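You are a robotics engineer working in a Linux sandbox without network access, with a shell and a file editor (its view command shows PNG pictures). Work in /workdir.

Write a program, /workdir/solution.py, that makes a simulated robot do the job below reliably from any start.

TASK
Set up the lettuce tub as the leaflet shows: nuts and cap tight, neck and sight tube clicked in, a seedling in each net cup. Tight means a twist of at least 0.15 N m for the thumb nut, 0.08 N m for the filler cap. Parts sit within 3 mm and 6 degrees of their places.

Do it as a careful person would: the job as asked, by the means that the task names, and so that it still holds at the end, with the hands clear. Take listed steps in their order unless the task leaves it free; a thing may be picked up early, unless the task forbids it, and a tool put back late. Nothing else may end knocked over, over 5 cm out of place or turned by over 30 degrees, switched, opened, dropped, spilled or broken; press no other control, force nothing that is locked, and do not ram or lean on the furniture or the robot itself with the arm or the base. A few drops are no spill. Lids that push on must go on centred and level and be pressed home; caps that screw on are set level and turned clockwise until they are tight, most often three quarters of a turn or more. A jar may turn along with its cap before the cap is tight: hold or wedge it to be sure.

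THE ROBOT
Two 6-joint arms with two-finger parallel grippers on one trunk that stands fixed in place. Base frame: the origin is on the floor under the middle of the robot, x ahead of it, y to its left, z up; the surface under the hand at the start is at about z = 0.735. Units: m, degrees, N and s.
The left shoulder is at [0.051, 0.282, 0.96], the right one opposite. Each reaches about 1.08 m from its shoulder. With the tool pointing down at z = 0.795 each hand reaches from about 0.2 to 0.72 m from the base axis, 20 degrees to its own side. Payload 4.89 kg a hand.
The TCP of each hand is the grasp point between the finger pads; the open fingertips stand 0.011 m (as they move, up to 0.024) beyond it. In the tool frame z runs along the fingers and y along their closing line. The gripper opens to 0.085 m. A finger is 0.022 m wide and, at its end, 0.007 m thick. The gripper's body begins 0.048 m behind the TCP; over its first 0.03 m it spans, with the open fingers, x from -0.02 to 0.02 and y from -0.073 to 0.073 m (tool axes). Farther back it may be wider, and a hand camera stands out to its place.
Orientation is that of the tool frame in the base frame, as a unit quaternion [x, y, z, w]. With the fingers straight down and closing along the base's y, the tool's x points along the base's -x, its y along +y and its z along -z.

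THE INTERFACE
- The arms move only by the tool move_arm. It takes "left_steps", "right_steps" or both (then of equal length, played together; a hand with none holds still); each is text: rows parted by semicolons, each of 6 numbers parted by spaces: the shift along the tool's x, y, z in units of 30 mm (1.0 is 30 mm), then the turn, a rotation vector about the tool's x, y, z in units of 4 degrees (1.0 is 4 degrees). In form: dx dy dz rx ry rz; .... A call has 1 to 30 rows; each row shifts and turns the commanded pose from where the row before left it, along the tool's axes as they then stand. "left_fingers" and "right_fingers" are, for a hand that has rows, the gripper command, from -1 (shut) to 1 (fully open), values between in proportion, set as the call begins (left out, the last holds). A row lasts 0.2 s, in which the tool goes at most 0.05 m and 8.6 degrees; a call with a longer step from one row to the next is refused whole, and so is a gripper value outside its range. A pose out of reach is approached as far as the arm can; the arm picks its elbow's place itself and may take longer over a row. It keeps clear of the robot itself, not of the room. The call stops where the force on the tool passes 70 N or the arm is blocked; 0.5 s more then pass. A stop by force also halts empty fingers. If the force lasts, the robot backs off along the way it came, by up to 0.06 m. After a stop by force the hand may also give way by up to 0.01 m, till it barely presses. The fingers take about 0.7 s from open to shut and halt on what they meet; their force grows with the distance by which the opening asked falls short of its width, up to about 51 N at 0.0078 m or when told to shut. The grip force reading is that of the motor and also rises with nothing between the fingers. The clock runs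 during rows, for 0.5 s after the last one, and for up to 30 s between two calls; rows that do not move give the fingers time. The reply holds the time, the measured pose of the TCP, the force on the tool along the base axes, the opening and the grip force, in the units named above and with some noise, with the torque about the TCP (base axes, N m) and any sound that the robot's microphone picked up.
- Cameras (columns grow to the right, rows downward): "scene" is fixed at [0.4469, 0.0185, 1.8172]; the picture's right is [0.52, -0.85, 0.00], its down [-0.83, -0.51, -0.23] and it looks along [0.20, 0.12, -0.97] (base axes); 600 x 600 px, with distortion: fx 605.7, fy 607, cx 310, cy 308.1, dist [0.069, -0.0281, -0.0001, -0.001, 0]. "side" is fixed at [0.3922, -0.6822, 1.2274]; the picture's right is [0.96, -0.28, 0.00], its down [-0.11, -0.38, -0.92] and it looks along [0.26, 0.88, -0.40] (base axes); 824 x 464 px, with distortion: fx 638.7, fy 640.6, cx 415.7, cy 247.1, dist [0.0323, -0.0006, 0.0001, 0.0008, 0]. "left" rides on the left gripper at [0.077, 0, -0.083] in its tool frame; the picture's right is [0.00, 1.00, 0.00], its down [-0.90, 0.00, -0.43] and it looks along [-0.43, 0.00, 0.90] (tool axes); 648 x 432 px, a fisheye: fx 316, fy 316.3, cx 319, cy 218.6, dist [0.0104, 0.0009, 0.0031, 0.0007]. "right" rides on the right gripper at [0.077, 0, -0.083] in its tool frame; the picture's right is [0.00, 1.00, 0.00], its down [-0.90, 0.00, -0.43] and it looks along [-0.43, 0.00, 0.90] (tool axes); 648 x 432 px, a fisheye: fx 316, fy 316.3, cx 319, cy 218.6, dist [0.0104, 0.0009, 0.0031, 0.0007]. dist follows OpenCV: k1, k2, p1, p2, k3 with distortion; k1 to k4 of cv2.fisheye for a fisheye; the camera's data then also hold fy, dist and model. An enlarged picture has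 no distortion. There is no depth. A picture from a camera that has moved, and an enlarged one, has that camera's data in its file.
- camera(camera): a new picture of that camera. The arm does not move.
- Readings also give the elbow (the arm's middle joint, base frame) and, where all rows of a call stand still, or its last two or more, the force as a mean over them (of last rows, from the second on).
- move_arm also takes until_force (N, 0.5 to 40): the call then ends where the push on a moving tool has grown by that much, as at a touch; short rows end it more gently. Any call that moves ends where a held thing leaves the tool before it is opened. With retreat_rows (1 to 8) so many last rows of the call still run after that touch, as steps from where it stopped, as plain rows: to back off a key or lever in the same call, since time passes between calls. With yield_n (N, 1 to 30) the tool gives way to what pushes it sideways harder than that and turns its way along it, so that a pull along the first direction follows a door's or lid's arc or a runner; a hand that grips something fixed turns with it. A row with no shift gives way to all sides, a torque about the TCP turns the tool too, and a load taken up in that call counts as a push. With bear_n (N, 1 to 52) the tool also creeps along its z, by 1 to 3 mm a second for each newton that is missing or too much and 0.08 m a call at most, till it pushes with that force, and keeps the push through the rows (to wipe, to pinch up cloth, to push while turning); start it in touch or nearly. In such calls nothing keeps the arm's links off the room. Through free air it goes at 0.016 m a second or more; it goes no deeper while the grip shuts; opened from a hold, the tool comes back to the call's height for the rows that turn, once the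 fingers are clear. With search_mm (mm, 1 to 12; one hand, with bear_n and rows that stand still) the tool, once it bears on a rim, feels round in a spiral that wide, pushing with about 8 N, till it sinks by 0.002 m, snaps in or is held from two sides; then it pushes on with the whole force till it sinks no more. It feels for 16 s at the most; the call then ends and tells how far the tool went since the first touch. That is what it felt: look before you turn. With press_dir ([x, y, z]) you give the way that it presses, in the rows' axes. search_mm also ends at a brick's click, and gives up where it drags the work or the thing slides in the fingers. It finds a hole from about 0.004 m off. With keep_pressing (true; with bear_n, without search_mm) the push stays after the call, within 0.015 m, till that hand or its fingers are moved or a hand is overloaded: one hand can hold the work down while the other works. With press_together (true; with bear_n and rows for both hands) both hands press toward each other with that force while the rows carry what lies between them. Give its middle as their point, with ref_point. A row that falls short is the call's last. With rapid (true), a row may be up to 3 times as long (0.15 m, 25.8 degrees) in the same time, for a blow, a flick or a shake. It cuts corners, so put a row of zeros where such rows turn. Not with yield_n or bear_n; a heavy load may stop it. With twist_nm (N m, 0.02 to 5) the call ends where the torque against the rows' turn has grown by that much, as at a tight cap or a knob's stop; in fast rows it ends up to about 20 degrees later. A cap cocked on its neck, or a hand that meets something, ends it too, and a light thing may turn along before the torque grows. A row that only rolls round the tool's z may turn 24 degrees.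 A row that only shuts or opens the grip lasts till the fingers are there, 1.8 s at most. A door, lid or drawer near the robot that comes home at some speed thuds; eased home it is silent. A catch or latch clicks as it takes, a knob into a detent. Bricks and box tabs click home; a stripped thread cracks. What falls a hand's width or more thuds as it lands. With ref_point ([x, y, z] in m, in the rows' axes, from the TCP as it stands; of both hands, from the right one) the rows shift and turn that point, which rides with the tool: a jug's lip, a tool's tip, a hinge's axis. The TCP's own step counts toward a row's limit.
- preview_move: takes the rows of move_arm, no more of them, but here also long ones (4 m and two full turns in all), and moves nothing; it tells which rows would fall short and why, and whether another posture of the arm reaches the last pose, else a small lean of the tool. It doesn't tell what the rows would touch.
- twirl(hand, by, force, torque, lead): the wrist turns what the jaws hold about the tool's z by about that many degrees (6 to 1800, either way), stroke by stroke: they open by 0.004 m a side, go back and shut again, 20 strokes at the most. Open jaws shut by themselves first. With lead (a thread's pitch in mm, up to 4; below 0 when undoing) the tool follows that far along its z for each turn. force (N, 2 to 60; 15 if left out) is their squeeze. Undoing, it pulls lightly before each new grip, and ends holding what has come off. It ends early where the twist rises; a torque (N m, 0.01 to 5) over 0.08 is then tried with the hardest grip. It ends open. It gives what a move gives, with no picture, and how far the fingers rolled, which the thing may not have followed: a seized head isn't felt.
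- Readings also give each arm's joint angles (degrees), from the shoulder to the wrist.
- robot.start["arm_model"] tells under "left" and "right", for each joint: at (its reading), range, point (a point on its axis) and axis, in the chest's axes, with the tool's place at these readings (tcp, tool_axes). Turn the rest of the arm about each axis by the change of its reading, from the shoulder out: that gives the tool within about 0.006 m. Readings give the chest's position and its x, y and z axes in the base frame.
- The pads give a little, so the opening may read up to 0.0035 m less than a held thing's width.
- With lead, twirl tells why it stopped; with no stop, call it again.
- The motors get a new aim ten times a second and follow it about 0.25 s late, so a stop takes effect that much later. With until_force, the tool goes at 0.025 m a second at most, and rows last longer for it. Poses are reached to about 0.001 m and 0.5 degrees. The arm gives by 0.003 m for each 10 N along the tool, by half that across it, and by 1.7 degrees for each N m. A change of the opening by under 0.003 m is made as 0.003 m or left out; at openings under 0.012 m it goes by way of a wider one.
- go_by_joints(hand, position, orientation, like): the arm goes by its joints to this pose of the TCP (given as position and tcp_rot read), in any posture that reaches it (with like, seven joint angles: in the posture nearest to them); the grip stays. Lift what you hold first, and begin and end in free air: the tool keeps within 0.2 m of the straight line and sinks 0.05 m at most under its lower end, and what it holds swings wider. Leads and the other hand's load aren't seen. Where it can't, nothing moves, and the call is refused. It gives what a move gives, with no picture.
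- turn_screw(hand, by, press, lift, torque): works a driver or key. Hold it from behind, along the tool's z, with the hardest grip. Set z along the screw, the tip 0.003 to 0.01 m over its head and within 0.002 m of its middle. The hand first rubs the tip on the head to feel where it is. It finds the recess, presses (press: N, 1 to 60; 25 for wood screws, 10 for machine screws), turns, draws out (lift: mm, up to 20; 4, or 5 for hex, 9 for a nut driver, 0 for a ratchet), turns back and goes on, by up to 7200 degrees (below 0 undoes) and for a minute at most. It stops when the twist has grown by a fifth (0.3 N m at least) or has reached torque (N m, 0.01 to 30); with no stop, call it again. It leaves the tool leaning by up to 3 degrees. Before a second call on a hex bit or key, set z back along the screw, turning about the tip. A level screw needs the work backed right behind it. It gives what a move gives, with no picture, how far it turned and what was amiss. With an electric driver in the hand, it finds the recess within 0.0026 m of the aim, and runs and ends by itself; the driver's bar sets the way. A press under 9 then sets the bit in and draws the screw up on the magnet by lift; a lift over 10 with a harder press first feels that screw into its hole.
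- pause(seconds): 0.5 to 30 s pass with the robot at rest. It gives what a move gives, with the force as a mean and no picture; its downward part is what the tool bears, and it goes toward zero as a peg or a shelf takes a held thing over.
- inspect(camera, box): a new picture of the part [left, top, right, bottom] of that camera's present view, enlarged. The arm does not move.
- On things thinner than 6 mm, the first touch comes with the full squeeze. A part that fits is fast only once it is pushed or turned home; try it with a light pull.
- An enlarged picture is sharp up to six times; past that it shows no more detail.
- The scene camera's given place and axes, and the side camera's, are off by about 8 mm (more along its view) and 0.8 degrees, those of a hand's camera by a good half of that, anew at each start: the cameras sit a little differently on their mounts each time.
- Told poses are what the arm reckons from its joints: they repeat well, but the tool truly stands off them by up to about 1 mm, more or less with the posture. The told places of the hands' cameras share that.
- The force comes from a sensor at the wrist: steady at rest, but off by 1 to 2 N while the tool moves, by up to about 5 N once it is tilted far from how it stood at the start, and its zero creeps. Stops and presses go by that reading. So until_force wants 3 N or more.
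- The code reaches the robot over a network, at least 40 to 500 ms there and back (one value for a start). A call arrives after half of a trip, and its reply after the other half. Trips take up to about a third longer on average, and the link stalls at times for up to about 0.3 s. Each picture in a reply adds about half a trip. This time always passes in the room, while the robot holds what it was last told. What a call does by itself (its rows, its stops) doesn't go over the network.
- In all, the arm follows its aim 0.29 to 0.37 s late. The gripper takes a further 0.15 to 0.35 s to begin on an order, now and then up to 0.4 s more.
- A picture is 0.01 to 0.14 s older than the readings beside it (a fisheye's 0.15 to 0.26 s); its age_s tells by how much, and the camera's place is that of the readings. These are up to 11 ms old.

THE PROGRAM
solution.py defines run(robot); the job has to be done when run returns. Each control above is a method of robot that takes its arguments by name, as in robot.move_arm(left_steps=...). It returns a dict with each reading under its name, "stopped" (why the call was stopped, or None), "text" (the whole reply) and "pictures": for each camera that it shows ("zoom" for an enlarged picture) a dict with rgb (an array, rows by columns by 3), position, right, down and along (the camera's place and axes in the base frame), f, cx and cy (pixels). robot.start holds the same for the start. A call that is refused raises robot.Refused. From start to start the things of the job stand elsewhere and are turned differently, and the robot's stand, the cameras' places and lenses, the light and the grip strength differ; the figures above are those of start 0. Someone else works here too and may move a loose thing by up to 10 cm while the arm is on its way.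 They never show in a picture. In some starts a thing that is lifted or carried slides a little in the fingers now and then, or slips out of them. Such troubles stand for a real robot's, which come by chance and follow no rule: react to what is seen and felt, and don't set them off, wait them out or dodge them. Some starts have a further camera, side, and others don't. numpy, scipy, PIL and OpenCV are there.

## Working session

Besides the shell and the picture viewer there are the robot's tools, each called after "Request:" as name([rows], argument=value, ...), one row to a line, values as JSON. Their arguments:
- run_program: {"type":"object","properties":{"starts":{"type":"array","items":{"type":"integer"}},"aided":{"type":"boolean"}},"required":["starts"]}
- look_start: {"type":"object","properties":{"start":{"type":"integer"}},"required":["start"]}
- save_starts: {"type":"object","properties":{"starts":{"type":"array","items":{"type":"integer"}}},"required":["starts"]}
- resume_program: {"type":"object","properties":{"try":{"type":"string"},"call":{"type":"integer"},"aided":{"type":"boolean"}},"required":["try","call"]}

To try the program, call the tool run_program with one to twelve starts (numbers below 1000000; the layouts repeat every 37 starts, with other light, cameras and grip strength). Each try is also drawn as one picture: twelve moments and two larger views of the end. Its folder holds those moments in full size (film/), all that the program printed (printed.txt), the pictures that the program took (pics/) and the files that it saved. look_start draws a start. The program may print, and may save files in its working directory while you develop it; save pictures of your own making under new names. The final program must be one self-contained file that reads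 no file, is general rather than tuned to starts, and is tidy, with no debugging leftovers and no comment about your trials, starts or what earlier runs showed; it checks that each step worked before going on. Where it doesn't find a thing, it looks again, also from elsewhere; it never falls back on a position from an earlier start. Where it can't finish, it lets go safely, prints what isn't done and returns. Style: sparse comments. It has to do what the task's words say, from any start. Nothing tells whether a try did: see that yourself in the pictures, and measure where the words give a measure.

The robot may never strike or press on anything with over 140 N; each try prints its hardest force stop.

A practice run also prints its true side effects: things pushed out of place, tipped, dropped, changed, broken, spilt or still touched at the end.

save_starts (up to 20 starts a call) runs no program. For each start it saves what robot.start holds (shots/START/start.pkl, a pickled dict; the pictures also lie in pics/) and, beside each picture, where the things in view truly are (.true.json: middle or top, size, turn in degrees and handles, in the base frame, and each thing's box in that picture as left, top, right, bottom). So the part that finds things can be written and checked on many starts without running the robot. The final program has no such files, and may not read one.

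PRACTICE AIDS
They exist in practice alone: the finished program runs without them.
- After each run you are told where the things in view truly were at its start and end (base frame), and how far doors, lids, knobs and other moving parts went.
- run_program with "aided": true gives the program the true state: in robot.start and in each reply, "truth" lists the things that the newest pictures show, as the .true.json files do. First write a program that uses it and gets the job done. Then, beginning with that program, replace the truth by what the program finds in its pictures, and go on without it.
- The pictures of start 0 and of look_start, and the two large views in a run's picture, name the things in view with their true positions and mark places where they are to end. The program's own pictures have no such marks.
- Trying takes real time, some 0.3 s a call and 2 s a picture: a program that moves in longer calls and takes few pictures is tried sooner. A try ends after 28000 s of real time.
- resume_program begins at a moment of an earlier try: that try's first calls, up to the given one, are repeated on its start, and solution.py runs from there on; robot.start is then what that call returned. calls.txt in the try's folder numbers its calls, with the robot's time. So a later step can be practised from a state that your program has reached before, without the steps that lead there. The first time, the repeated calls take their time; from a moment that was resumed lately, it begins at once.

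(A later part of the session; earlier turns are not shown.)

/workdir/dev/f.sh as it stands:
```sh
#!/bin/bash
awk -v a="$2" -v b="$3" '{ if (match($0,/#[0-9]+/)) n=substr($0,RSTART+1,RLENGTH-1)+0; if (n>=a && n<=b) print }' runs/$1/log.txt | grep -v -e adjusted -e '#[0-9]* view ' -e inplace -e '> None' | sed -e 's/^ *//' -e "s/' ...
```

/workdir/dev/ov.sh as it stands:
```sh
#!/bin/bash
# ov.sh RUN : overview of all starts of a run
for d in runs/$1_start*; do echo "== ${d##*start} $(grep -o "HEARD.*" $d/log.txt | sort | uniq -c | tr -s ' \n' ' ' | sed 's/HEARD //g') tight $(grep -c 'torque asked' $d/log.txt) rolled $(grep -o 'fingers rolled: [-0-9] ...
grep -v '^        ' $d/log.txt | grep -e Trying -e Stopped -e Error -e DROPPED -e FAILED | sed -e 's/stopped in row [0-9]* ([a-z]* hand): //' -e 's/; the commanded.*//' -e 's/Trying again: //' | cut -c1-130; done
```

Request:
run_program(starts=[57,58,59,60,76,77,78,79,80,81,91], aided=true)

```text
start 57: the program ran to its end; ended at 1549 s after 602 calls; force stops 0; side effects: none; picture: runs/040_start57/film.png
truly, at the start (base frame, m): level float middle [0.427, -0.265, 0.783], turned -107.0 degrees; holed tub lid middle [0.705, 0.41, 0.77], turned 0.0 degrees; net cup middle [0.673, -0.098, 0.767], turned -90.0 degrees; lettuce seedling middle [0.83, 0.304, 0.786], turned -90.0 degrees; net cup middle [0.487, -0.13, 0.758], turned -153.0 degrees; lettuce seedling middle [0.831, 0.234, 0.786], turned -23.0 degrees; net cup middle [0.575, -0.195, 0.767], turned 80.0 degrees; lettuce seedling middle [0.797, 0.174, 0.786], turned 9.0 degrees; net cup middle [0.745, -0.085, 0.767], turned -90.0 degrees; lettuce seedling middle [0.83, 0.096, 0.786], turned 111.0 degrees; net cup middle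 [0.745, -0.17, 0.767], turned -90.0 degrees; lettuce seedling middle [0.829, 0.025, 0.786], turned 178.0 degrees; net cup middle [0.752, -0.27, 0.767], turned 150.0 degrees; lettuce seedling middle [0.829, -0.046, 0.786], turned -115.0 degrees; thumb nut middle [0.613, -0.082, 0.751], turned -81.0 degrees; thumb nut middle [0.411, -0.138, 0.742], turned 1.0 degrees
truly, at the end (base frame, m): level float middle [0.61, 0.029, 0.796], turned -93.0 degrees; holed tub lid middle [0.661, 0.13, 0.83], turned -90.0 degrees; net cup middle [0.707, 0.157, 0.809], turned -15.0 degrees; lettuce seedling middle [0.615, 0.093, 0.831], turned -75.0 degrees; net cup middle [0.707, 0.094, 0.809], turned -154.0 degrees; lettuce seedling middle [0.615, 0.155, 0.831], turned -63.0 degrees; net cup middle [0.615, 0.155, 0.809], turned 6.0 degrees; lettuce seedling middle [0.708, 0.218, 0.831], turned -14.0 degrees; net cup middle [0.707, 0.218, 0.809], turned -59.0 degrees; lettuce seedling middle [0.707, 0.096, 0.831], turned 103.0 degrees; net cup middle [0.615, 0.218, 0.809], turned -56.0 degrees; lettuce seedling middle [0.613, 0.219, 0.831], turned 151.0 degrees; net cup middle [0.616, 0.094, 0.809], turned -144.0 degrees; lettuce seedling middle [0.707, 0.155, 0.831], turned -136.0 degrees; thumb nut middle [0.66, 0.258, 0.827], turned -81.0 degrees; thumb nut middle [0.661, 0.002, 0.827], turned -22.0 degrees

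start 58: the program ran to its end; ended at 1408 s after 554 calls; force stops 0; side effects: none; picture: runs/040_start58/film.png
truly, at the start (base frame, m): level float middle [0.601, -0.252, 0.792], turned 170.0 degrees; holed tub lid middle [0.705, 0.36, 0.77], turned 0.0 degrees; net cup middle [0.66, -0.135, 0.767], turned -90.0 degrees; lettuce seedling middle [0.83, 0.254, 0.786], turned -90.0 degrees; net cup middle [0.66, -0.22, 0.767], turned -90.0 degrees; lettuce seedling middle [0.79, 0.184, 0.786], turned -65.0 degrees; net cup middle [0.464, -0.168, 0.758], turned 108.0 degrees; lettuce seedling middle [0.831, 0.116, 0.786], turned 44.0 degrees; net cup middle [0.745, -0.135, 0.767], turned -90.0 degrees; lettuce seedling middle [0.83, 0.046, 0.786], turned 111.0 degrees; net cup middle [0.769, -0.206, 0.767], turned 79.0 degrees; lettuce seedling middle [0.829, -0.025, 0.786], turned 178.0 degrees; net cup middle [0.745, -0.305, 0.767], turned -90.0 degrees; lettuce seedling middle [0.829, -0.096, 0.786], turned -115.0 degrees; thumb nut middle [0.559, -0.177, 0.751], turned -69.0 degrees; thumb nut middle [0.517, -0.319, 0.742], turned -38.0 degrees
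truly, at the end (base frame, m): level float middle [0.609, -0.019, 0.796], turned 169.0 degrees; holed tub lid middle [0.66, 0.081, 0.83], turned -90.0 degrees; net cup middle [0.706, 0.107, 0.809], turned 25.0 degrees; lettuce seedling middle [0.614, 0.043, 0.831], turned -75.0 degrees; net cup middle [0.615, 0.169, 0.809], turned -45.0 degrees; lettuce seedling middle [0.615, 0.107, 0.831], turned -94.0 degrees; net cup middle [0.615, 0.108, 0.809], turned 24.0 degrees; lettuce seedling middle [0.615, 0.168, 0.831], turned -32.0 degrees; net cup middle [0.707, 0.168, 0.809], turned -62.0 degrees; lettuce seedling middle [0.705, 0.169, 0.831], turned 145.0 degrees; net cup middle [0.707, 0.045, 0.809], turned -3.0 degrees; lettuce seedling middle [0.707, 0.043, 0.831], turned -122.0 degrees; net cup middle [0.614, 0.045, 0.809], turned -18.0 degrees; lettuce seedling middle [0.705, 0.105, 0.831], turned -135.0 degrees; thumb nut middle [0.661, -0.048, 0.827], turned -69.0 degrees; thumb nut middle [0.66, 0.208, 0.827], turned -7.0 degrees

start 59: the program ran to its end; ended at 1471 s after 492 calls; force stops 0; side effects: none; picture: runs/040_start59/film.png
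truly, at the start (base frame, m): level float middle [0.51, -0.107, 0.783], turned 2.0 degrees; holed tub lid middle [0.755, 0.46, 0.77], turned 0.0 degrees; net cup middle [0.71, -0.035, 0.767], turned -90.0 degrees; lettuce seedling middle [0.88, 0.354, 0.786], turned -90.0 degrees; net cup middle [0.71, -0.12, 0.767], turned -90.0 degrees; lettuce seedling middle [0.881, 0.284, 0.786], turned -23.0 degrees; net cup middle [0.612, -0.145, 0.767], turned 76.0 degrees; lettuce seedling middle [0.881, 0.216, 0.786], turned 44.0 degrees; net cup middle [0.795, -0.035, 0.767], turned -90.0 degrees; lettuce seedling middle [0.88, 0.146, 0.786], turned 111.0 degrees; net cup middle [0.806, -0.138, 0.767], turned 84.0 degrees; lettuce seedling middle [0.879, 0.075, 0.786], turned 178.0 degrees; net cup middle [0.82, -0.218, 0.767], turned 46.0 degrees; lettuce seedling middle [0.893, -0.035, 0.786], turned 21.0 degrees; thumb nut middle [0.592, -0.052, 0.751], turned -50.0 degrees; thumb nut middle [0.65, -0.224, 0.751], turned 146.0 degrees
truly, at the end (base frame, m): level float middle [0.658, 0.078, 0.796], turned -28.0 degrees; holed tub lid middle [0.71, 0.179, 0.83], turned -90.0 degrees; net cup middle [0.757, 0.205, 0.809], turned 0.0 degrees; lettuce seedling middle [0.665, 0.143, 0.831], turned -76.0 degrees; net cup middle [0.756, 0.142, 0.809], turned -90.0 degrees; lettuce seedling middle [0.666, 0.203, 0.831], turned -64.0 degrees; net cup middle [0.665, 0.267, 0.809], turned 90.0 degrees; lettuce seedling middle [0.758, 0.267, 0.831], turned -17.0 degrees; net cup middle [0.757, 0.267, 0.809], turned -56.0 degrees; lettuce seedling middle [0.662, 0.268, 0.831], turned 162.0 degrees; net cup middle [0.664, 0.204, 0.809], turned -5.0 degrees; lettuce seedling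 middle [0.755, 0.205, 0.831], turned -164.0 degrees; net cup middle [0.665, 0.143, 0.809], turned 83.0 degrees; lettuce seedling middle [0.757, 0.143, 0.831], turned 28.0 degrees; thumb nut middle [0.711, 0.307, 0.827], turned -36.0 degrees; thumb nut middle [0.71, 0.051, 0.827], turned -154.0 degrees

start 60: the program ran to its end; ended at 1451 s after 597 calls; force stops 0; side effects: none; picture: runs/040_start60/film.png
truly, at the start (base frame, m): level float middle [0.625, -0.03, 0.792], turned 149.0 degrees; holed tub lid middle [0.755, 0.51, 0.77], turned 0.0 degrees; net cup middle [0.71, 0.015, 0.767], turned -90.0 degrees; lettuce seedling middle [0.88, 0.404, 0.786], turned -90.0 degrees; net cup middle [0.718, -0.096, 0.767], turned 165.0 degrees; lettuce seedling middle [0.881, 0.334, 0.786], turned -23.0 degrees; net cup middle [0.433, -0.023, 0.758], turned -27.0 degrees; lettuce seedling middle [0.881, 0.266, 0.786], turned 44.0 degrees; net cup middle [0.795, 0.015, 0.767], turned -90.0 degrees; lettuce seedling middle [0.88, 0.196, 0.786], turned 111.0 degrees; net cup middle [0.795, -0.07, 0.767], turned -90.0 degrees; lettuce seedling middle [0.879, 0.125, 0.786], turned 178.0 degrees; net cup middle [0.891, -0.189, 0.767], turned 79.0 degrees; lettuce seedling middle [0.88, 0.054, 0.786], turned -115.0 degrees; thumb nut middle [0.739, -0.176, 0.751], turned -147.0 degrees; thumb nut middle [0.542, -0.049, 0.742], turned 169.0 degrees
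truly, at the end (base frame, m): level float middle [0.658, 0.131, 0.796], turned 137.0 degrees; holed tub lid middle [0.71, 0.23, 0.83], turned -90.0 degrees; net cup middle [0.757, 0.318, 0.809], turned -50.0 degrees; lettuce seedling middle [0.666, 0.195, 0.831], turned 44.0 degrees; net cup middle [0.665, 0.317, 0.809], turned -171.0 degrees; lettuce seedling middle [0.756, 0.194, 0.831], turned -64.0 degrees; net cup middle [0.665, 0.255, 0.809], turned -35.0 degrees; lettuce seedling middle [0.665, 0.255, 0.831], turned -77.0 degrees; net cup middle [0.756, 0.257, 0.809], turned -15.0 degrees; lettuce seedling middle [0.755, 0.318, 0.831], turned 160.0 degrees; net cup middle [0.757, 0.193, 0.809], turned -138.0 degrees; lettuce seedling middle [0.756, 0.258, 0.831], turned 89.0 degrees; net cup middle [0.665, 0.194, 0.809], turned 108.0 degrees; lettuce seedling middle [0.667, 0.317, 0.831], turned -19.0 degrees; thumb nut middle [0.711, 0.103, 0.827], turned -93.0 degrees; thumb nut middle [0.71, 0.359, 0.827], turned 169.0 degrees

start 76: the program ran to its end; ended at 1492 s after 578 calls; force stops 0; side effects: none; picture: runs/040_start76/film.png
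truly, at the start (base frame, m): level float middle [0.448, -0.235, 0.783], turned 2.0 degrees; holed tub lid middle [0.705, 0.41, 0.77], turned 0.0 degrees; net cup middle [0.639, -0.085, 0.767], turned 99.0 degrees; lettuce seedling middle [0.83, 0.304, 0.786], turned -90.0 degrees; net cup middle [0.495, -0.089, 0.758], turned -99.0 degrees; lettuce seedling middle [0.831, 0.234, 0.786], turned -23.0 degrees; net cup middle [0.668, -0.214, 0.767], turned -15.0 degrees; lettuce seedling middle [0.831, 0.166, 0.786], turned 44.0 degrees; net cup middle [0.745, -0.085, 0.767], turned -90.0 degrees; lettuce seedling middle [0.83, 0.096, 0.786], turned 111.0 degrees; net cup middle [0.911, -0.152, 0.756], turned -104.0 degrees; lettuce seedling middle [0.829, 0.025, 0.786], turned 178.0 degrees; net cup middle [0.745, -0.255, 0.767], turned -90.0 degrees; lettuce seedling middle [0.829, -0.046, 0.786], turned -115.0 degrees; thumb nut middle [0.433, -0.096, 0.742], turned -9.0 degrees; thumb nut middle [0.593, -0.228, 0.751], turned 134.0 degrees
truly, at the end (base frame, m): level float middle [0.608, 0.029, 0.796], turned -10.0 degrees; holed tub lid middle [0.66, 0.13, 0.83], turned -90.0 degrees; net cup middle [0.614, 0.156, 0.809], turned -171.0 degrees; lettuce seedling middle [0.614, 0.093, 0.831], turned -76.0 degrees; net cup middle [0.707, 0.156, 0.809], turned -45.0 degrees; lettuce seedling middle [0.706, 0.092, 0.831], turned -64.0 degrees; net cup middle [0.615, 0.218, 0.809], turned 61.0 degrees; lettuce seedling middle [0.707, 0.217, 0.831], turned -17.0 degrees; net cup middle [0.707, 0.217, 0.809], turned -62.0 degrees; lettuce seedling middle [0.615, 0.157, 0.831], turned 100.0 degrees; net cup middle [0.614, 0.094, 0.809], turned -96.0 degrees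; lettuce seedling middle [0.707, 0.157, 0.831], turned 89.0 degrees; net cup middle [0.705, 0.093, 0.809], turned -135.0 degrees; lettuce seedling middle [0.613, 0.217, 0.831], turned -153.0 degrees; thumb nut middle [0.661, 0.001, 0.827], turned 66.0 degrees; thumb nut middle [0.661, 0.257, 0.827], turned 135.0 degrees

start 77: the program ran to its end; ended at 4383 s after 2136 calls; force stops 0; side effects: lt plant1 broken; picture: runs/040_start77/film.png
truly, at the start (base frame, m): level float middle [0.356, -0.01, 0.783], turned 4.0 degrees; holed tub lid middle [0.655, 0.51, 0.77], turned 0.0 degrees; net cup middle [0.592, -0.033, 0.767], turned 160.0 degrees; lettuce seedling middle [0.78, 0.404, 0.786], turned -90.0 degrees; net cup middle [0.422, -0.013, 0.758], turned -166.0 degrees; lettuce seedling middle [0.781, 0.334, 0.786], turned -23.0 degrees; net cup middle [0.651, -0.157, 0.767], turned 45.0 degrees; lettuce seedling middle [0.781, 0.266, 0.786], turned 44.0 degrees; net cup middle [0.684, 0.026, 0.767], turned -72.0 degrees; lettuce seedling middle [0.78, 0.196, 0.786], turned 111.0 degrees; net cup middle [0.723, -0.06, 0.767], turned 96.0 degrees; lettuce seedling middle [0.779, 0.125, 0.786], turned 178.0 degrees; net cup middle [0.739, -0.168, 0.767], turned -122.0 degrees; lettuce seedling middle [0.78, 0.054, 0.786], turned -115.0 degrees; thumb nut middle [0.555, -0.118, 0.751], turned 118.0 degrees; thumb nut middle [0.507, 0.011, 0.751], turned -109.0 degrees
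truly, at the end (base frame, m): level float middle [0.557, 0.128, 0.796], turned -18.0 degrees; holed tub lid middle [0.609, 0.228, 0.83], turned -90.0 degrees; net cup middle [0.654, 0.254, 0.809], turned -155.0 degrees; lettuce seedling middle [0.564, 0.254, 0.831], turned -75.0 degrees; net cup middle [0.655, 0.193, 0.809], turned -166.0 degrees; lettuce seedling middle [0.723, 0.397, 0.759], turned -34.0 degrees; net cup middle [0.563, 0.192, 0.809], turned -51.0 degrees; lettuce seedling middle [0.655, 0.192, 0.831], turned -77.0 degrees; net cup middle [0.654, 0.316, 0.809], turned -28.0 degrees; lettuce seedling middle [0.654, 0.256, 0.831], turned 100.0 degrees; net cup middle [0.564, 0.317, 0.809], turned 126.0 degrees; lettuce seedling middle [0.561, 0.317, 0.831], turned 165.0 degrees; net cup middle [0.563, 0.254, 0.809], turned -151.0 degrees; lettuce seedling middle [0.655, 0.316, 0.831], turned -18.0 degrees; thumb nut middle [0.61, 0.102, 0.827], turned 73.0 degrees; thumb nut middle [0.608, 0.358, 0.827], turned -68.0 degrees

start 78: the program ran to its end; ended at 377 s after 197 calls; force stops 2, the hardest at 80 N; side effects: none; picture: runs/040_start78/film.png
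truly, at the start (base frame, m): level float middle [0.425, -0.058, 0.783], turned 111.0 degrees; holed tub lid middle [0.655, 0.56, 0.77], turned 0.0 degrees; net cup middle [0.538, 0.003, 0.767], turned 5.0 degrees; lettuce seedling middle [0.78, 0.454, 0.786], turned -90.0 degrees; net cup middle [0.623, -0.044, 0.767], turned -82.0 degrees; lettuce seedling middle [0.781, 0.384, 0.786], turned -23.0 degrees; net cup middle [0.441, 0.009, 0.758], turned 12.0 degrees; lettuce seedling middle [0.781, 0.316, 0.786], turned 44.0 degrees; net cup middle [0.695, 0.065, 0.767], turned -90.0 degrees; lettuce seedling middle [0.78, 0.246, 0.786], turned 111.0 degrees; net cup middle [0.695, -0.02, 0.767], turned -90.0 degrees; lettuce seedling middle [0.779, 0.175, 0.786], turned 178.0 degrees; net cup middle [0.695, -0.105, 0.767], turned -90.0 degrees; lettuce seedling middle [0.78, 0.104, 0.786], turned -115.0 degrees; thumb nut middle [0.354, 0.008, 0.742], turned 56.0 degrees; thumb nut middle [0.481, -0.145, 0.744], turned 19.0 degrees
truly, at the end (base frame, m): level float middle [0.578, 0.116, 0.776], turned -82.0 degrees; holed tub lid middle [0.655, 0.56, 0.77], turned 0.0 degrees; net cup middle [0.405, 0.222, 0.758], turned 9.0 degrees; lettuce seedling middle [0.78, 0.454, 0.786], turned -90.0 degrees; net cup middle [0.623, -0.044, 0.767], turned -82.0 degrees; lettuce seedling middle [0.781, 0.384, 0.786], turned -23.0 degrees; net cup middle [0.441, 0.009, 0.758], turned 12.0 degrees; lettuce seedling middle [0.781, 0.315, 0.786], turned 52.0 degrees; net cup middle [0.695, 0.065, 0.767], turned -90.0 degrees; lettuce seedling middle [0.832, 0.219, 0.755], turned -1.0 degrees; net cup middle [0.695, -0.02, 0.767], turned -90.0 degrees; lettuce seedling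 middle [0.778, 0.175, 0.786], turned 178.0 degrees; net cup middle [0.695, -0.105, 0.767], turned -90.0 degrees; lettuce seedling middle [0.779, 0.104, 0.786], turned -115.0 degrees; thumb nut middle [0.354, 0.008, 0.742], turned 56.0 degrees; thumb nut middle [0.48, -0.145, 0.744], turned 19.0 degrees

start 79: the program ran to its end; ended at 1454 s after 524 calls; force stops 0; side effects: none; picture: runs/040_start79/film.png
truly, at the start (base frame, m): level float middle [0.68, -0.13, 0.792], turned -90.0 degrees; holed tub lid middle [0.805, 0.36, 0.77], turned 0.0 degrees; net cup middle [0.569, -0.265, 0.758], turned -96.0 degrees; lettuce seedling middle [0.93, 0.254, 0.786], turned -90.0 degrees; net cup middle [0.76, -0.195, 0.767], turned -22.0 degrees; lettuce seedling middle [0.931, 0.185, 0.786], turned -23.0 degrees; net cup middle [0.731, -0.299, 0.767], turned 62.0 degrees; lettuce seedling middle [0.931, 0.116, 0.786], turned 44.0 degrees; net cup middle [0.845, -0.135, 0.767], turned -90.0 degrees; lettuce seedling middle [0.93, 0.046, 0.786], turned 111.0 degrees; net cup middle [0.845, -0.22, 0.767], turned -90.0 degrees; lettuce seedling middle [0.929, -0.025, 0.786], turned 178.0 degrees; net cup middle [0.958, -0.187, 0.767], turned -1.0 degrees; lettuce seedling middle [0.783, -0.128, 0.786], turned -177.0 degrees; thumb nut middle [0.647, -0.184, 0.751], turned -88.0 degrees; thumb nut middle [0.486, -0.243, 0.742], turned -64.0 degrees
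truly, at the end (base frame, m): level float middle [0.708, -0.019, 0.796], turned -78.0 degrees; holed tub lid middle [0.76, 0.082, 0.83], turned -90.0 degrees; net cup middle [0.713, 0.108, 0.809], turned -154.0 degrees; lettuce seedling middle [0.713, 0.107, 0.831], turned -78.0 degrees; net cup middle [0.806, 0.107, 0.809], turned -21.0 degrees; lettuce seedling middle [0.806, 0.044, 0.831], turned -79.0 degrees; net cup middle [0.714, 0.169, 0.809], turned 125.0 degrees; lettuce seedling middle [0.712, 0.171, 0.831], turned 119.0 degrees; net cup middle [0.806, 0.17, 0.809], turned -29.0 degrees; lettuce seedling middle [0.714, 0.047, 0.831], turned 103.0 degrees; net cup middle [0.714, 0.045, 0.809], turned -59.0 degrees; lettuce seedling middle [0.805, 0.106, 0.831], turned -167.0 degrees; net cup middle [0.806, 0.045, 0.809], turned -60.0 degrees; lettuce seedling middle [0.805, 0.17, 0.831], turned 148.0 degrees; thumb nut middle [0.76, 0.209, 0.827], turned -77.0 degrees; thumb nut middle [0.759, -0.047, 0.827], turned -66.0 degrees

start 80: the program ran to its end; ended at 1362 s after 481 calls; force stops 0; side effects: none; picture: runs/040_start80/film.png
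truly, at the start (base frame, m): level float middle [0.574, -0.177, 0.749], turned -90.0 degrees; holed tub lid middle [0.805, 0.46, 0.77], turned 0.0 degrees; net cup middle [0.735, -0.041, 0.767], turned 86.0 degrees; lettuce seedling middle [0.93, 0.354, 0.786], turned -90.0 degrees; net cup middle [0.76, -0.12, 0.767], turned -90.0 degrees; lettuce seedling middle [0.931, 0.284, 0.786], turned -23.0 degrees; net cup middle [0.76, -0.205, 0.767], turned -90.0 degrees; lettuce seedling middle [0.931, 0.216, 0.786], turned 44.0 degrees; net cup middle [0.845, -0.035, 0.767], turned -90.0 degrees; lettuce seedling middle [0.93, 0.146, 0.786], turned 111.0 degrees; net cup middle [0.845, -0.12, 0.767], turned -90.0 degrees; lettuce seedling middle [0.929, 0.075, 0.786], turned 178.0 degrees; net cup middle [0.845, -0.205, 0.767], turned -90.0 degrees; lettuce seedling middle [0.929, 0.004, 0.786], turned -115.0 degrees; thumb nut middle [0.504, -0.163, 0.742], turned -32.0 degrees; thumb nut middle [0.684, -0.236, 0.751], turned -68.0 degrees
truly, at the end (base frame, m): level float middle [0.708, 0.08, 0.796], turned -140.0 degrees; holed tub lid middle [0.761, 0.179, 0.83], turned -90.0 degrees; net cup middle [0.807, 0.267, 0.809], turned 131.0 degrees; lettuce seedling middle [0.715, 0.142, 0.831], turned -74.0 degrees; net cup middle [0.715, 0.266, 0.809], turned -45.0 degrees; lettuce seedling middle [0.715, 0.203, 0.831], turned -64.0 degrees; net cup middle [0.715, 0.205, 0.809], turned -45.0 degrees; lettuce seedling middle [0.807, 0.267, 0.831], turned -16.0 degrees; net cup middle [0.806, 0.205, 0.809], turned 0.0 degrees; lettuce seedling middle [0.714, 0.266, 0.831], turned 163.0 degrees; net cup middle [0.808, 0.142, 0.809], turned -120.0 degrees;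 lettuce seedling middle [0.806, 0.204, 0.831], turned -134.0 degrees; net cup middle [0.715, 0.142, 0.809], turned -90.0 degrees; lettuce seedling middle [0.809, 0.141, 0.831], turned -7.0 degrees; thumb nut middle [0.76, 0.307, 0.827], turned -13.0 degrees; thumb nut middle [0.76, 0.051, 0.827], turned -143.0 degrees

start 81: the program ran to its end; ended at 1387 s after 529 calls; force stops 0; side effects: none; picture: runs/040_start81/film.png
truly, at the start (base frame, m): level float middle [0.548, 0.032, 0.783], turned -173.0 degrees; holed tub lid middle [0.755, 0.56, 0.77], turned 0.0 degrees; net cup middle [0.718, 0.05, 0.767], turned 33.0 degrees; lettuce seedling middle [0.88, 0.454, 0.786], turned -90.0 degrees; net cup middle [0.47, -0.012, 0.758], turned 124.0 degrees; lettuce seedling middle [0.881, 0.384, 0.786], turned -23.0 degrees; net cup middle [0.71, -0.105, 0.767], turned -90.0 degrees; lettuce seedling middle [0.881, 0.316, 0.786], turned 44.0 degrees; net cup middle [0.795, 0.065, 0.767], turned -90.0 degrees; lettuce seedling middle [0.88, 0.246, 0.786], turned 111.0 degrees; net cup middle [0.795, -0.02, 0.767], turned -90.0 degrees; lettuce seedling middle [0.879, 0.175, 0.786], turned 178.0 degrees; net cup middle [0.782, -0.117, 0.767], turned 11.0 degrees; lettuce seedling middle [0.88, 0.104, 0.786], turned -115.0 degrees; thumb nut middle [0.457, -0.082, 0.742], turned 24.0 degrees; thumb nut middle [0.705, -0.03, 0.751], turned 158.0 degrees
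truly, at the end (base frame, m): level float middle [0.659, 0.178, 0.796], turned 158.0 degrees; holed tub lid middle [0.712, 0.278, 0.83], turned -90.0 degrees; net cup middle [0.758, 0.366, 0.809], turned 78.0 degrees; lettuce seedling middle [0.759, 0.241, 0.831], turned -76.0 degrees; net cup middle [0.666, 0.304, 0.809], turned 135.0 degrees; lettuce seedling middle [0.667, 0.243, 0.831], turned 43.0 degrees; net cup middle [0.666, 0.366, 0.809], turned -60.0 degrees; lettuce seedling middle [0.666, 0.366, 0.831], turned -3.0 degrees; net cup middle [0.759, 0.242, 0.809], turned 165.0 degrees; lettuce seedling middle [0.756, 0.367, 0.831], turned 160.0 degrees; net cup middle [0.758, 0.304, 0.809], turned -48.0 degrees; lettuce seedling middle [0.666, 0.301, 0.831], turned -135.0 degrees; net cup middle [0.666, 0.242, 0.809], turned 111.0 degrees; lettuce seedling middle [0.758, 0.303, 0.831], turned 41.0 degrees; thumb nut middle [0.71, 0.151, 0.827], turned 62.0 degrees; thumb nut middle [0.711, 0.407, 0.827], turned -160.0 degrees

start 91: the program ran to its end; ended at 1426 s after 572 calls; force stops 0; side effects: none; picture: runs/040_start91/film.png
truly, at the start (base frame, m): level float middle [0.587, -0.001, 0.792], turned -167.0 degrees; holed tub lid middle [0.705, 0.51, 0.77], turned 0.0 degrees; net cup middle [0.549, -0.164, 0.767], turned 107.0 degrees; lettuce seedling middle [0.83, 0.404, 0.786], turned -90.0 degrees; net cup middle [0.66, -0.059, 0.767], turned 106.0 degrees; lettuce seedling middle [0.831, 0.334, 0.786], turned -23.0 degrees; net cup middle [0.432, 0.018, 0.758], turned 82.0 degrees; lettuce seedling middle [0.831, 0.266, 0.786], turned 44.0 degrees; net cup middle [0.757, 0.028, 0.767], turned 57.0 degrees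; lettuce seedling middle [0.83, 0.196, 0.786], turned 111.0 degrees; net cup middle [0.745, -0.07, 0.767], turned -90.0 degrees; lettuce seedling middle [0.829, 0.125, 0.786], turned 178.0 degrees; net cup middle [0.745, -0.155, 0.767], turned -90.0 degrees; lettuce seedling middle [0.83, 0.054, 0.786], turned -115.0 degrees; thumb nut middle [0.58, -0.08, 0.751], turned -134.0 degrees; thumb nut middle [0.526, -0.002, 0.742], turned -72.0 degrees
truly, at the end (base frame, m): level float middle [0.606, 0.13, 0.796], turned -158.0 degrees; holed tub lid middle [0.66, 0.228, 0.83], turned -90.0 degrees; net cup middle [0.613, 0.254, 0.809], turned 108.0 degrees; lettuce seedling middle [0.612, 0.192, 0.831], turned 44.0 degrees; net cup middle [0.706, 0.253, 0.809], turned 166.0 degrees; lettuce seedling middle [0.614, 0.253, 0.831], turned -65.0 degrees; net cup middle [0.706, 0.191, 0.809], turned 81.0 degrees; lettuce seedling middle [0.707, 0.315, 0.831], turned -17.0 degrees; net cup middle [0.706, 0.315, 0.809], turned 86.0 degrees; lettuce seedling middle [0.706, 0.193, 0.831], turned 102.0 degrees; net cup middle [0.614, 0.316, 0.809], turned -61.0 degrees; lettuce seedling middle [0.707, 0.255, 0.831], turned 87.0 degrees; net cup middle [0.613, 0.192, 0.809], turned -46.0 degrees; lettuce seedling middle [0.614, 0.314, 0.831], turned -15.0 degrees; thumb nut middle [0.66, 0.357, 0.827], turned -161.0 degrees; thumb nut middle [0.659, 0.101, 0.827], turned -73.0 degrees
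```

```bash
cd /workdir && cat runs/040_start78/printed.txt | cut -c1-220 | head -30; echo; cat runs/040_start77/printed.txt | cut -c1-220 | head -40; dev/ov.sh 040 | cut -c1-220 | head -60
```

```text
== 57  1 'pop' 3 'snap'  tight 3 rolled 1050 900 203 1050 900 203 1060 9 
  88.7 #52 the hand did not arrive (the held thing left the tool
 856.7 #285 the hand did not arrive (the held thing left the tool
== 58  2 'snap'  tight 3 rolled 1060 900 242 1040 900 241 1040 37 
 693.1 #205 the hand did not arrive (the held thing left the tool
 962.6 #300 the grip missed the net cup.
== 59  2 'snap'  tight 3 rolled 1050 900 204 1050 900 243 1060 9 
 775.6 #212 the grip missed the filler cap.
== 60  2 'snap'  tight 3 rolled 1040 900 242 1050 900 203 1050 19 
 762.3 #246 the sight tube did not go in.
== 76  2 'snap'  tight 3 rolled 1050 900 232 1060 900 232 1060 9 
 181.2 #97 the fingers met something at the thumb nut.
 709.2 #203 the hand did not arrive (the held thing left the tool
 941.9 #280 the hand did not arrive (the held thing left the tool
1174.0 #400 the hand did not arrive (the held thing left the tool
== 77  2 'snap' 2 'thud'  tight 3 rolled 1060 900 201 871 900 411 1050 18 
1195.6 #382 the hand did not arrive (the held thing left the tool
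1542.9 #568 the seedling sits badly in the fingers.
1666.7 #639 the seedling is no longer where it was.
1767.5 #704 the hand did not arrive (the held thing left the tool
2024.6 #842 the seedling did not come up (the held thing left the tool
2244.8 #965 no seedling is in sight.
3095.2 #1420 the fingers met something at the seedling.
3193.8 #1480 the fingers met something at the seedling.
3478.4 #1640 the fingers met something at the seedling.
4377.2 #2133 the fingers met something at the seedling.
4377.2 #2133 Stopped: the seedling could not be fitted. Not fitted: seedling.
== 78  tight 0 rolled 
 130.6 #66 the float does not show in its place.
 211.1 #106 the hand did not arrive (the force on the tool passed its limit at 80 N (the readings are from after the stop)
 229.1 #117 the float is no longer where it was.
 251.2 #130 the float is no longer where it was.
 296.2 #152 the float is no longer where it was.
 325.3 #168 the grip missed the float.
 346.0 #180 the hand did not arrive (the force on the tool passed its limit at 79 N (the readings are from after the stop)
 370.6 #194 the fingers met something at the float.
 370.6 #194 Stopped: the float could not be fitted. Not fitted: float, lid, thumb nut, thumb nut, sight tube, filler neck, filler 
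== 79  2 'snap'  tight 3 rolled 1060 900 201 1050 900 201 1050 18 
== 80  2 'snap'  tight 3 rolled 1050 900 200 1060 900 200 1050 18 
== 81  2 'snap'  tight 3 rolled 1060 900 201 1050 900 239 1040 28 
== 91  2 'snap'  tight 3 rolled 1060 900 203 1050 900 240 1050 26 
 626.7 #173 the sight tube did not click.
```

View /workdir/runs/040_start78/film.png

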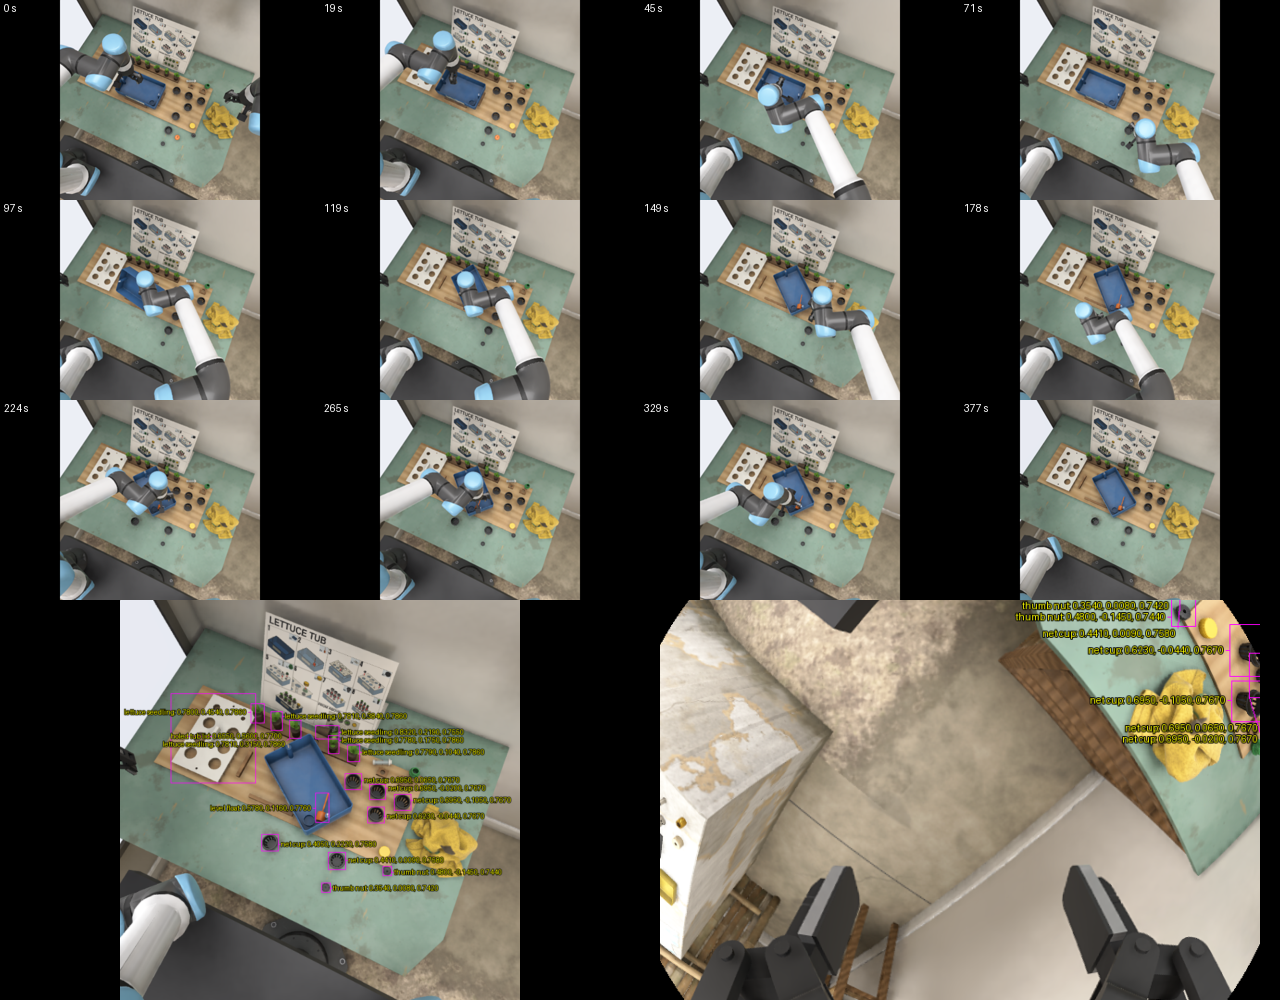

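```bash
cd /workdir && dev/f.sh 040_start78 40 70 200 | head -70; ls runs/040_start78 runs/040_start78/film | head -40
```

```text
#41 move r 9 {fingers: 1.0} [-180.7 -338.2   88.9] w85.3 g0.1 
74.4 #42 examine float@[-180.6 -338.5  -79. ] t0 s0.84 -> float@[-181.5 -338.9  -79. ] t0 s0.86 [19, 20]
74.4 #42 plan float@[-181.5 -338.9  -79. ] t0 s0.86 0 -> right lean 0 width 5 open 18 lack 0.0 cost 1.4 float@[ -52.  -100.   -66.5] t0 s0.00 0.5s
#43 move r 4 {fingers: -0.58} [-181.3 -339.    62.2] w18.5 g0.0 
78.7 #44 confirm float@[-181.4 -339.   -79. ] t0 s0.86 [ 0.11 -0.1  -0.  ] shows 1.00
#45 move r 16 {until_force: 5} [-181.5 -339.4    8.1] w18.5 g0.0 
#46 move r 3  [-181.7 -339.6    7.2] w18.5 g0.0 
#47 move r 3  [-181.  -338.3    8.1] w18.5 g0.0 
#48 move r 3  [-181.6 -338.8    7.3] w18.5 g0.1 
#49 move r 1 {fingers: -1.0} [-181.6 -338.8    7.2] w4.7 g37.9 
#50 move r 4  [-181.7 -339.    32.4] w4.7 g34.7 
#51 move r 21  [-46.2 -98.3  51.5] w4.7 g38.0 
#52 move r 3  [-49.2 -99.2  47. ] w4.7 g37.6 
#53 move r 3  [-51.1 -99.8  47.4] w4.7 g37.5 
#54 move r 3  [ -51.6 -100.2   47.3] w4.7 g37.7 
#55 move r 6 {until_force: 4} [-50.4 -99.8  45.9] w4.7 g37.2 stopped in row 3 (right hand): the force on the tool changed by as much as 
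#56 move r 8 {bear_n: 8, search_mm: 4} [-47.9 -99.3  41.1] w4.7 g37.7 stopped in row 8 (right hand): it sank and bears again, or is held from two the right tool went since the first touch: [0.0026, 0.
#57 move r 8 {bear_n: 8, search_mm: 4} [ -38.1 -101.5   32.4] w4.7 g37.6 stopped in row 8 (right hand): it sank and bears again, or is held from two the right tool went since the first touch: [0.009, 
#58 move r 4  [ -39.  -101.6   40.2] w4.7 g38.1 
#59 move r 13  [ -51.3 -100.3   43.6] w4.7 g37.5 
#60 move r 3  [ -51.5 -100.1   43.3] w4.7 g37.8 
#61 move r 6 {until_force: 4} [-51.6 -99.9  33. ] w4.7 g37.3 
#62 move r 12 {until_force: 4} [ -51.3 -100.    16.6] w4.7 g38.2 
#63 move r 1 {fingers: -0.58} [-51.1 -99.7  16.8] w18.0 g0.1 
#64 move r 4  [-52.8 -99.7  75.7] w18.0 g0.1 
#65 move r 4 {fingers: 1.0} [-53.  -99.8 121.2] w85.3 g0.1 
130.6 #66 Trying again: the float does not show in its place.
#67 move r 6 {fingers: 1.0} [-52.4 -99.5 203.6] w85.3 g0.1 
#69 move r 6 {fingers: 1.0} [ -51.7 -100.3  122. ] w85.3 g0.0 
runs/040_start78:
calls.txt
film
film.png
log.txt
pics
printed.txt
solution.py
views.pkl

runs/040_start78/film:
00_0s.png
01_19s.png
02_45s.png
03_71s.png
04_97s.png
05_119s.png
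06_149s.png
07_178s.png
08_224s.png
09_265s.png
10_329s.png
11_377s.png
```

```bash
cd /workdir && cat src/3_bench.py
```

```text
# ---------------------------------------------------------------- the bench

# Boxes in mm from the middle of the tub's rim: their ranges of x, y and z.
TABLE = (-385, 430, -650, 550, -999, -79)
BOARD = (-120, 210, -430, 430, -99, -70)
BASIN = (-85, 85, -140, 140, -99, -66.5)
SOCKET = (157, 177, -384, -364, -99, -66.5)
CLOTH = (-95, 145, -650, -436, -99, -35)
RACK = (150, 190, -200, 200, -99, -60)
HOLDERS = [(150, 180, -308, -272, -99, -61), (147, 183, -397, -353, -99, -61)]
CLEATS = [(-100, -85, -82, 82, -99, -58), (85, 100, -82, 82, -99, -58), (-52, 52, -154, -140, -99, -58),
          (-52, 52, 140, 154, -99, -58)]
WALLS = [(425, 999, -999, 999, -999, 999), (-999, 999, 540, 999, -999, 999)]
FIXTURES = [TABLE, BOARD, CLOTH, RACK, *HOLDERS, *CLEATS, *WALLS]
LID_TOP = 6
COUNTS = {CUP: 6, SEEDLING: 6, FLOAT: 1, NECK: 1, CAP: 1, NUT: 2, TUBE: 1}
FLAT = np.array([1, 1, 0.005, 0.001, 0.001, 0.001])


def within(local, box, margin=0):
    x, y = local[..., 0], local[..., 1]
    return (x > box[0] - margin) & (x < box[1] + margin) & (y > box[2] - margin) & (y < box[3] + margin)


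def tilted(tilts, step):
    """Axes with these tilts, towards all sides; and the tilt of each."""
    tilts, azimuths = np.array([(t, a) for t in tilts for a in range(0, 360, step if t % 180 else 360)], float).T
    return frame(leaning(tilts, azimuths), heading(azimuths + 90)), tilts


class Bench:
    """What is known of the things on the table."""

    def __init__(self, tub):
        self.tub, self.lid, self.loose, self.fitted, self.missing = tub, None, [], [], None
        self.leaflet = Thing(LEAFLET, tub.at(305, 15, 54), tub.R @ turn([0, -61.5, 0]))

    @property
    def closed(self):
        return self.lid in self.fitted

    def all(self, shape):
        return [t for t in [self.lid] + self.loose if t and t.shape is shape]

    def done(self, shape):
        return [t for t in self.fitted if t.shape is shape]

    def goal(self, shape, at):
        base = self.lid if self.closed else self.tub
        return Thing(shape, base.at(*at), base.R)

    def ground(self, points):
        local = self.tub.local(points)
        places = [within(local, box) for box in (BASIN, SOCKET, BOARD)]
        heights = [LID_TOP if self.closed else BASIN[5], SOCKET[5], BOARD[5]]
        return self.tub.p[2] + MM * np.select(places, heights, TABLE[5])

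    def clearance(self, points, *but):
        """How far points are from everything known, in mm and up to about 80. CROWN leaves out the leaf tips."""
        local = self.tub.local(points)
        low, high = local.reshape(-1, 3).min(0), local.reshape(-1, 3).max(0)
        found = np.full(points.shape[:-1], 99.0)
        for box in FIXTURES:
            if np.all(box[::2] < high + 30) and np.all(box[1::2] > low - 30):
                found = np.minimum(found, box_distance(local, box))
        things = {self.tub, self.leaflet, self.lid, *self.loose, *self.fitted} - {None, *but}
        for thing in things | {t.copy(CROWN) for t in things if t.shape is SEEDLING and CROWN not in but}:
            corners = self.tub.local(thing.hull)
            near = np.all((local > corners.min(0) - 80) & (local < corners.max(0) + 80), -1)
            found[near] = np.minimum(found[near], thing.distance(points[near]))
        return found

    def screen(self, view, thing=None):
        """Counts as hidden what the other known things may cover."""
        things = [t for t in self.loose + self.fitted if t is not thing]
        if thing and thing.middle[2] < self.tub.p[2]:
            view.screen(things)
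        else:
            view.screen([t for t in things if t.shape is not LID and not (thing and t in self.done(CUP))])

    def cover_leaflet(self, view, mask):
        stand = [self.leaflet.at(-5, y, -150) for y in (-250, 250)]
        return view.cover(mask, np.r_[1.05 * self.leaflet.hull - 0.05 * self.leaflet.p, stand])

    def find_leaflet(self, views):
        along = np.arange(-320, 320, 2)
        foot, white = np.array([self.leaflet.at(-135, y, 0) for y in along]), 0
        for view in views:
            view.screen([self.tub])
            index = view.index(view.project(foot))
            white = white + (view.evidence[WHITE][index] / 255 - 0.5) * ~view.blind[index]
        self.leaflet.p = self.leaflet.at(0, along[np.argmax(np.convolve(white, np.ones(210), 'same'))], 0)
        align(self.leaflet, views, np.array([5, 5, 0.1, 0.01, 0.01, 1]), reaches=(10, 6, 4, 2))

    def blind_to(self, shape, view):
        """The part of a view in which a shape cannot be made out."""
        mask = self.cover_leaflet(view, view.hidden.copy())
        for white in {self.tub, self.lid} - {None} if shape is TUBE else ():
            view.cover(mask, white.hull)
        return mask

    def guesses(self, shape, view):
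        """Poses at rest for which the shape's middle lies among its colours."""
        shut = self.blind_to(shape, view)
        step = max(int(0.4 * min(shape.radius, 0.02) * view.f / (view.eye[2] - self.tub.p[2] + 0.07)), 3)
        near = cv2.blur(view.evidence[shape.palette].max(0) * (1 - shut), (3 * step, 3 * step))
        return self.rests(shape, view, np.argwhere(near[::step, ::step] > 70)[:, ::-1] * float(step))

    def rests(self, shape, view, pixels):
        """The poses at rest in which the shape's middle shows at these pixels."""
        rays = view.rays(pixels)
        rays = rays[rays[:, 2] < -0.3][:, None]
        R, tilts = tilted(shape.rests, 10 if shape is FLOAT else 30)
        floor = self.tub.p[2] + MM * (LID_TOP if self.closed else TABLE[5])
        for _ in range(3):
            middle = view.eye + rays * ((floor + shape.sole(tilts) - view.eye[2]) / rays[..., 2])[..., None]
            floor = self.ground(middle)
        local = self.tub.local(middle)
        seed, rest = np.nonzero(within(local, TABLE, -30) & ~within(local, CLOTH) & (local[..., 0] < 330))
        return middle[seed, rest] - R[rest] @ shape.middle, R[rest]

    def best_pose(self, shape, p, R, scores, views):
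        """Tries the ways of resting near the best guess, and lets the edges choose."""
        middle, axis, stereo = p + R @ shape.middle, R[..., 2], len(views) > 1
        upright = (axis[:, 2] > 0.99) & (np.abs(p[:, 2] - self.ground(p)) < MM)
        near = norm(middle - middle[np.argmax(scores)]) < 0.012 + shape.height / 4
        left, found = np.where(near & (scores > scores.max() - 0.35), 1 + scores + upright, -1), []
        while left.max() > 0 and len(found) < (8 if stereo else 4):
            i = np.argmax(left)
            left[upright if upright[i] else angle(axis, axis[i]) < (45 if stereo else 65)] = -1
            thing = Thing(shape, p[i], R[i])
            slack = 3 * FLAT if upright[i] else np.array([3, 3, 3 if stereo else 1, 10, 10, 10])
            settle(thing, views, slack)
            edges = align(thing, views, slack / (1 if stereo else 3), reaches=(2, 1.2, 0.9, 0.7)[:3 + stereo])
            thing.score = likeness(shape, thing.p[None], thing.R[None], views)[0]
            usual = 0.05 * (thing.tilt < 120) + upright[i] * (0.04 if stereo else 0.22)
            found.append((thing.score + 0.3 * edges + usual, thing))
        return max(found, key=lambda v: v[0])[1]

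    def enough(self, shape):
        """The least likeness that counts as a find; it is less for a part that has long been missing."""
        return 0.45 if shape is self.missing else 0.55

    def keep(self, thing, view):
        self.screen(view, thing)
        if not self.closed:
            view.cover(view.hidden, self.tub.hull)
        if view.allows(thing) and not any(thing.overlaps(other) for other in self.loose):
            self.loose.append(thing)

    def scan(self, view):
        """Brings the list of loose things up to date with a view."""
        known, self.loose = sorted(self.loose, key=lambda t: norm(t.middle - view.eye)), []
        view.screen([])
        for thing in [t for t in known if view.grain(t) > t.grain]:
            self.keep(thing, view)
        self.screen(view)
        guesses = {shape: self.guesses(shape, view) for shape, count in COUNTS.items() if count > len(self.done(shape))}
        for margin, shape in product((0.17, 0), guesses):
            (p, R), enough = guesses[shape], self.enough(shape) + margin
            while len(p):
                scores = likeness(shape, p, R, [view])
                p, R, scores = (v[scores > 0.3] for v in (p, R, scores))
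                if not len(p) or scores.max() < enough - 0.2:
                    break
                thing = self.best_pose(shape, p, R, scores, [view])
                if thing.score < enough:
                    break
                thing.grain = view.grain(thing) * (0.85 / thing.score) ** 4
                self.loose.append(thing)
                view.cover(view.hidden, thing.hull)
            guesses[shape] = p, R
        for thing in known:
            self.keep(thing, view)

    def stand_up(self, thing, views, floor):
        """Refits a thing as standing straight at a height."""
        thing.p, thing.R = thing.middle * [1, 1, 0] + floor * UP, frame(UP, thing.R[:, 0])
        align(thing, views, 2 * FLAT, reaches=(2, 1.2, 0.8, 0.6))

    def lay_down(self, thing):
        """Sets a thing on the ground if it seems to be sunk, or to float a little."""
        gap = np.min(thing.hull[:, 2] - self.ground(thing.hull))
        thing.p = thing.p - min(np.clip(gap, 0, 2.5 * MM), thing.hull[:, 2].min() - self.ground(thing.middle)) * UP

    def face_leaves(self, thing, views):
        """Turns a standing seedling's x along its longest leaves."""
        yaws = np.arange(0.0, 360, 10)
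        tips = thing.p + MM * np.array([r * heading(yaws) + h * UP for r, h in product((15, 17, 19), (70, 74, 78))])
        leafy = np.min([view.evidence[LEAF][view.index(view.project(tips))] for view in views], 0).mean(0)
        x, y, _ = leafy @ heading(2 * yaws)
        thing.R = turn(np.degrees(np.arctan2(y, x)) / 2 * UP)

    def study(self, thing, views):
        """Works out from two views how a thing lies."""
        shape = thing.shape
        self.loose = [t for t in self.loose if t is thing or t.score > thing.score or not t.meets(thing)]
        for view in views:
            self.screen(view, thing)
            if shape is TUBE:
                view.hidden = self.blind_to(shape, view)
            view.tell_from_shade(thing)
        p, R = map(np.concatenate, zip(self.guesses(shape, views[-1]), ([thing.p], [thing.R]),
                                       *[self.rests(shape, view, view.project(thing.middle[None])) for view in views]))
        near = norm(p + R @ shape.middle - thing.middle) < 0.015 + shape.height / 2
        p, R = p[near], R[near]
        sight = thing.middle - views[-1].eye
        p, R = np.r_[p, p + 6 * MM * sight / sight[2]], np.r_[R, R]
        found = self.best_pose(shape, p, R, likeness(shape, p, R, views), views)
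        thing.p, thing.R, thing.score = found.p, found.R, found.score
        floor = min(self.ground(thing.p + 6 * MM * heading(np.arange(0.0, 360, 45))), key=lambda z: abs(z - thing.p[2]))
        if thing.tilt < 8 and abs(thing.p[2] - floor) < 8 * MM:
            self.stand_up(thing, views, self.ground(thing.p) if shape is SEEDLING else floor)
            if shape is SEEDLING:
                self.face_leaves(thing, views)
        else:
            thing.R = frame(thing.axis, UP)
            self.lay_down(thing)

    def confirm(self, thing, view, earlier):
        """Refines a thing's pose with the last view before the grip."""
        before = thing.copy()
        self.screen(view, thing)
        if thing.shape is LID:
            align(thing, [view], np.array([3, 3, 0.5, 0.3, 0.3, 1]))
        elif thing.tilt < 1:
            settle(thing, [view], 1.5 * FLAT)
            self.stand_up(thing, [view], before.p[2])
        else:
            for seen in earlier + [view]:
                seen.tell_from_shade(thing, sure=True)
            align(thing, earlier + [view, view], np.array([2, 2, 2, 6, 6, 6]))
        thing.score = likeness(thing.shape, thing.p[None], thing.R[None], [view])[0]
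        if thing.shape is not LID and thing.tilt >= 1:
            self.lay_down(thing)
        shaded = thing.shape is SEEDLING and thing.tilt >= 1
        least = (self.enough(thing.shape) + 0.05 - 0.2 * shaded) * view.shows(thing) - 0.1
        if thing.score < least or norm(thing.middle - before.middle) > 8 * MM:
            raise Trouble(f'the {thing.shape.name} is no longer where it was')

    def find_lid(self, views):
        """Looks for the lid on the table, and then on the tub."""
        self.lid = None
        for height, screened in ((-55, [self.tub]), (18, [])):
            points, level = [], self.tub.at(0, 0, height)[2]
            for view in views:
                view.screen(screened)
                self.cover_leaflet(view, view.hidden)
                white = cv2.erode(view.evidence[WHITE] * (1 - view.hidden), np.ones((15, 15)))
                rays = view.rays(np.argwhere(white[::6, ::6] > 200)[:, ::-1] * 6.0)
                points.append(view.eye + rays * ((level - view.eye[2]) / rays[:, 2:]))
            points = np.concatenate(points)
            points = points[within(self.tub.local(points), TABLE, -45)]
            if len(points) > 100:
                lid = locate(LID, np.median(points, 0), 0.09, np.arange(0.0, 360, 6), views)
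                if lid.score < 0.7 or not screened:
                    settle(lid, views, np.array([5, 5, 12, 8, 8, 3]))
                rating = align(lid, views, np.array([9, 9, 4, 3, 3, 5]), reaches=(9, 6, 4, 2.5, 1.5, 1))
                if lid.score + 0.2 * rating > 0.66:
                    self.lid = lid
                    return

    def track(self, goal, view, held):
        """Moves a goal with the cup or the lid that it lies in, to where a view shows that."""
        if goal.shape is SEEDLING:
            base, riders = min(self.done(CUP), key=lambda t: norm(t.p - goal.p)).copy(COLLAR), [goal]
            slack, reaches = 2 * FLAT, (3, 2, 1.2, 0.8, 0.6)
            view.screen(self.done(SEEDLING) + [held.copy(CROWN)])
        else:
            base, riders = self.lid.copy(), self.fitted + [goal]
            slack, reaches = 3 * FLAT + [0, 0, 1.5, 0, 0, 1], (6, 4, 2.5, 1.5, 1, 0.7)
            self.screen(view)
        view.cover(view.hidden, held.hull)
        seen = base.copy()
        if align(seen, [view], slack, reaches=reaches) > 0.5 or goal.shape is SEEDLING:
            seen.p = seen.p * [1, 1, 0] + base.p * UP
            for thing in riders:
                thing.move_with(base, seen)

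    def shows_in_place(self, goal, view):
        mark = goal.copy(MARKS[goal.shape])
        view.screen([t.copy(mark.shape) for t in self.done(goal.shape) if t is not goal])
        settle(mark, [view], 1.5 * FLAT)
        return mark.score > 0.55 and norm(mark.p - goal.p) < 5 * MM
```

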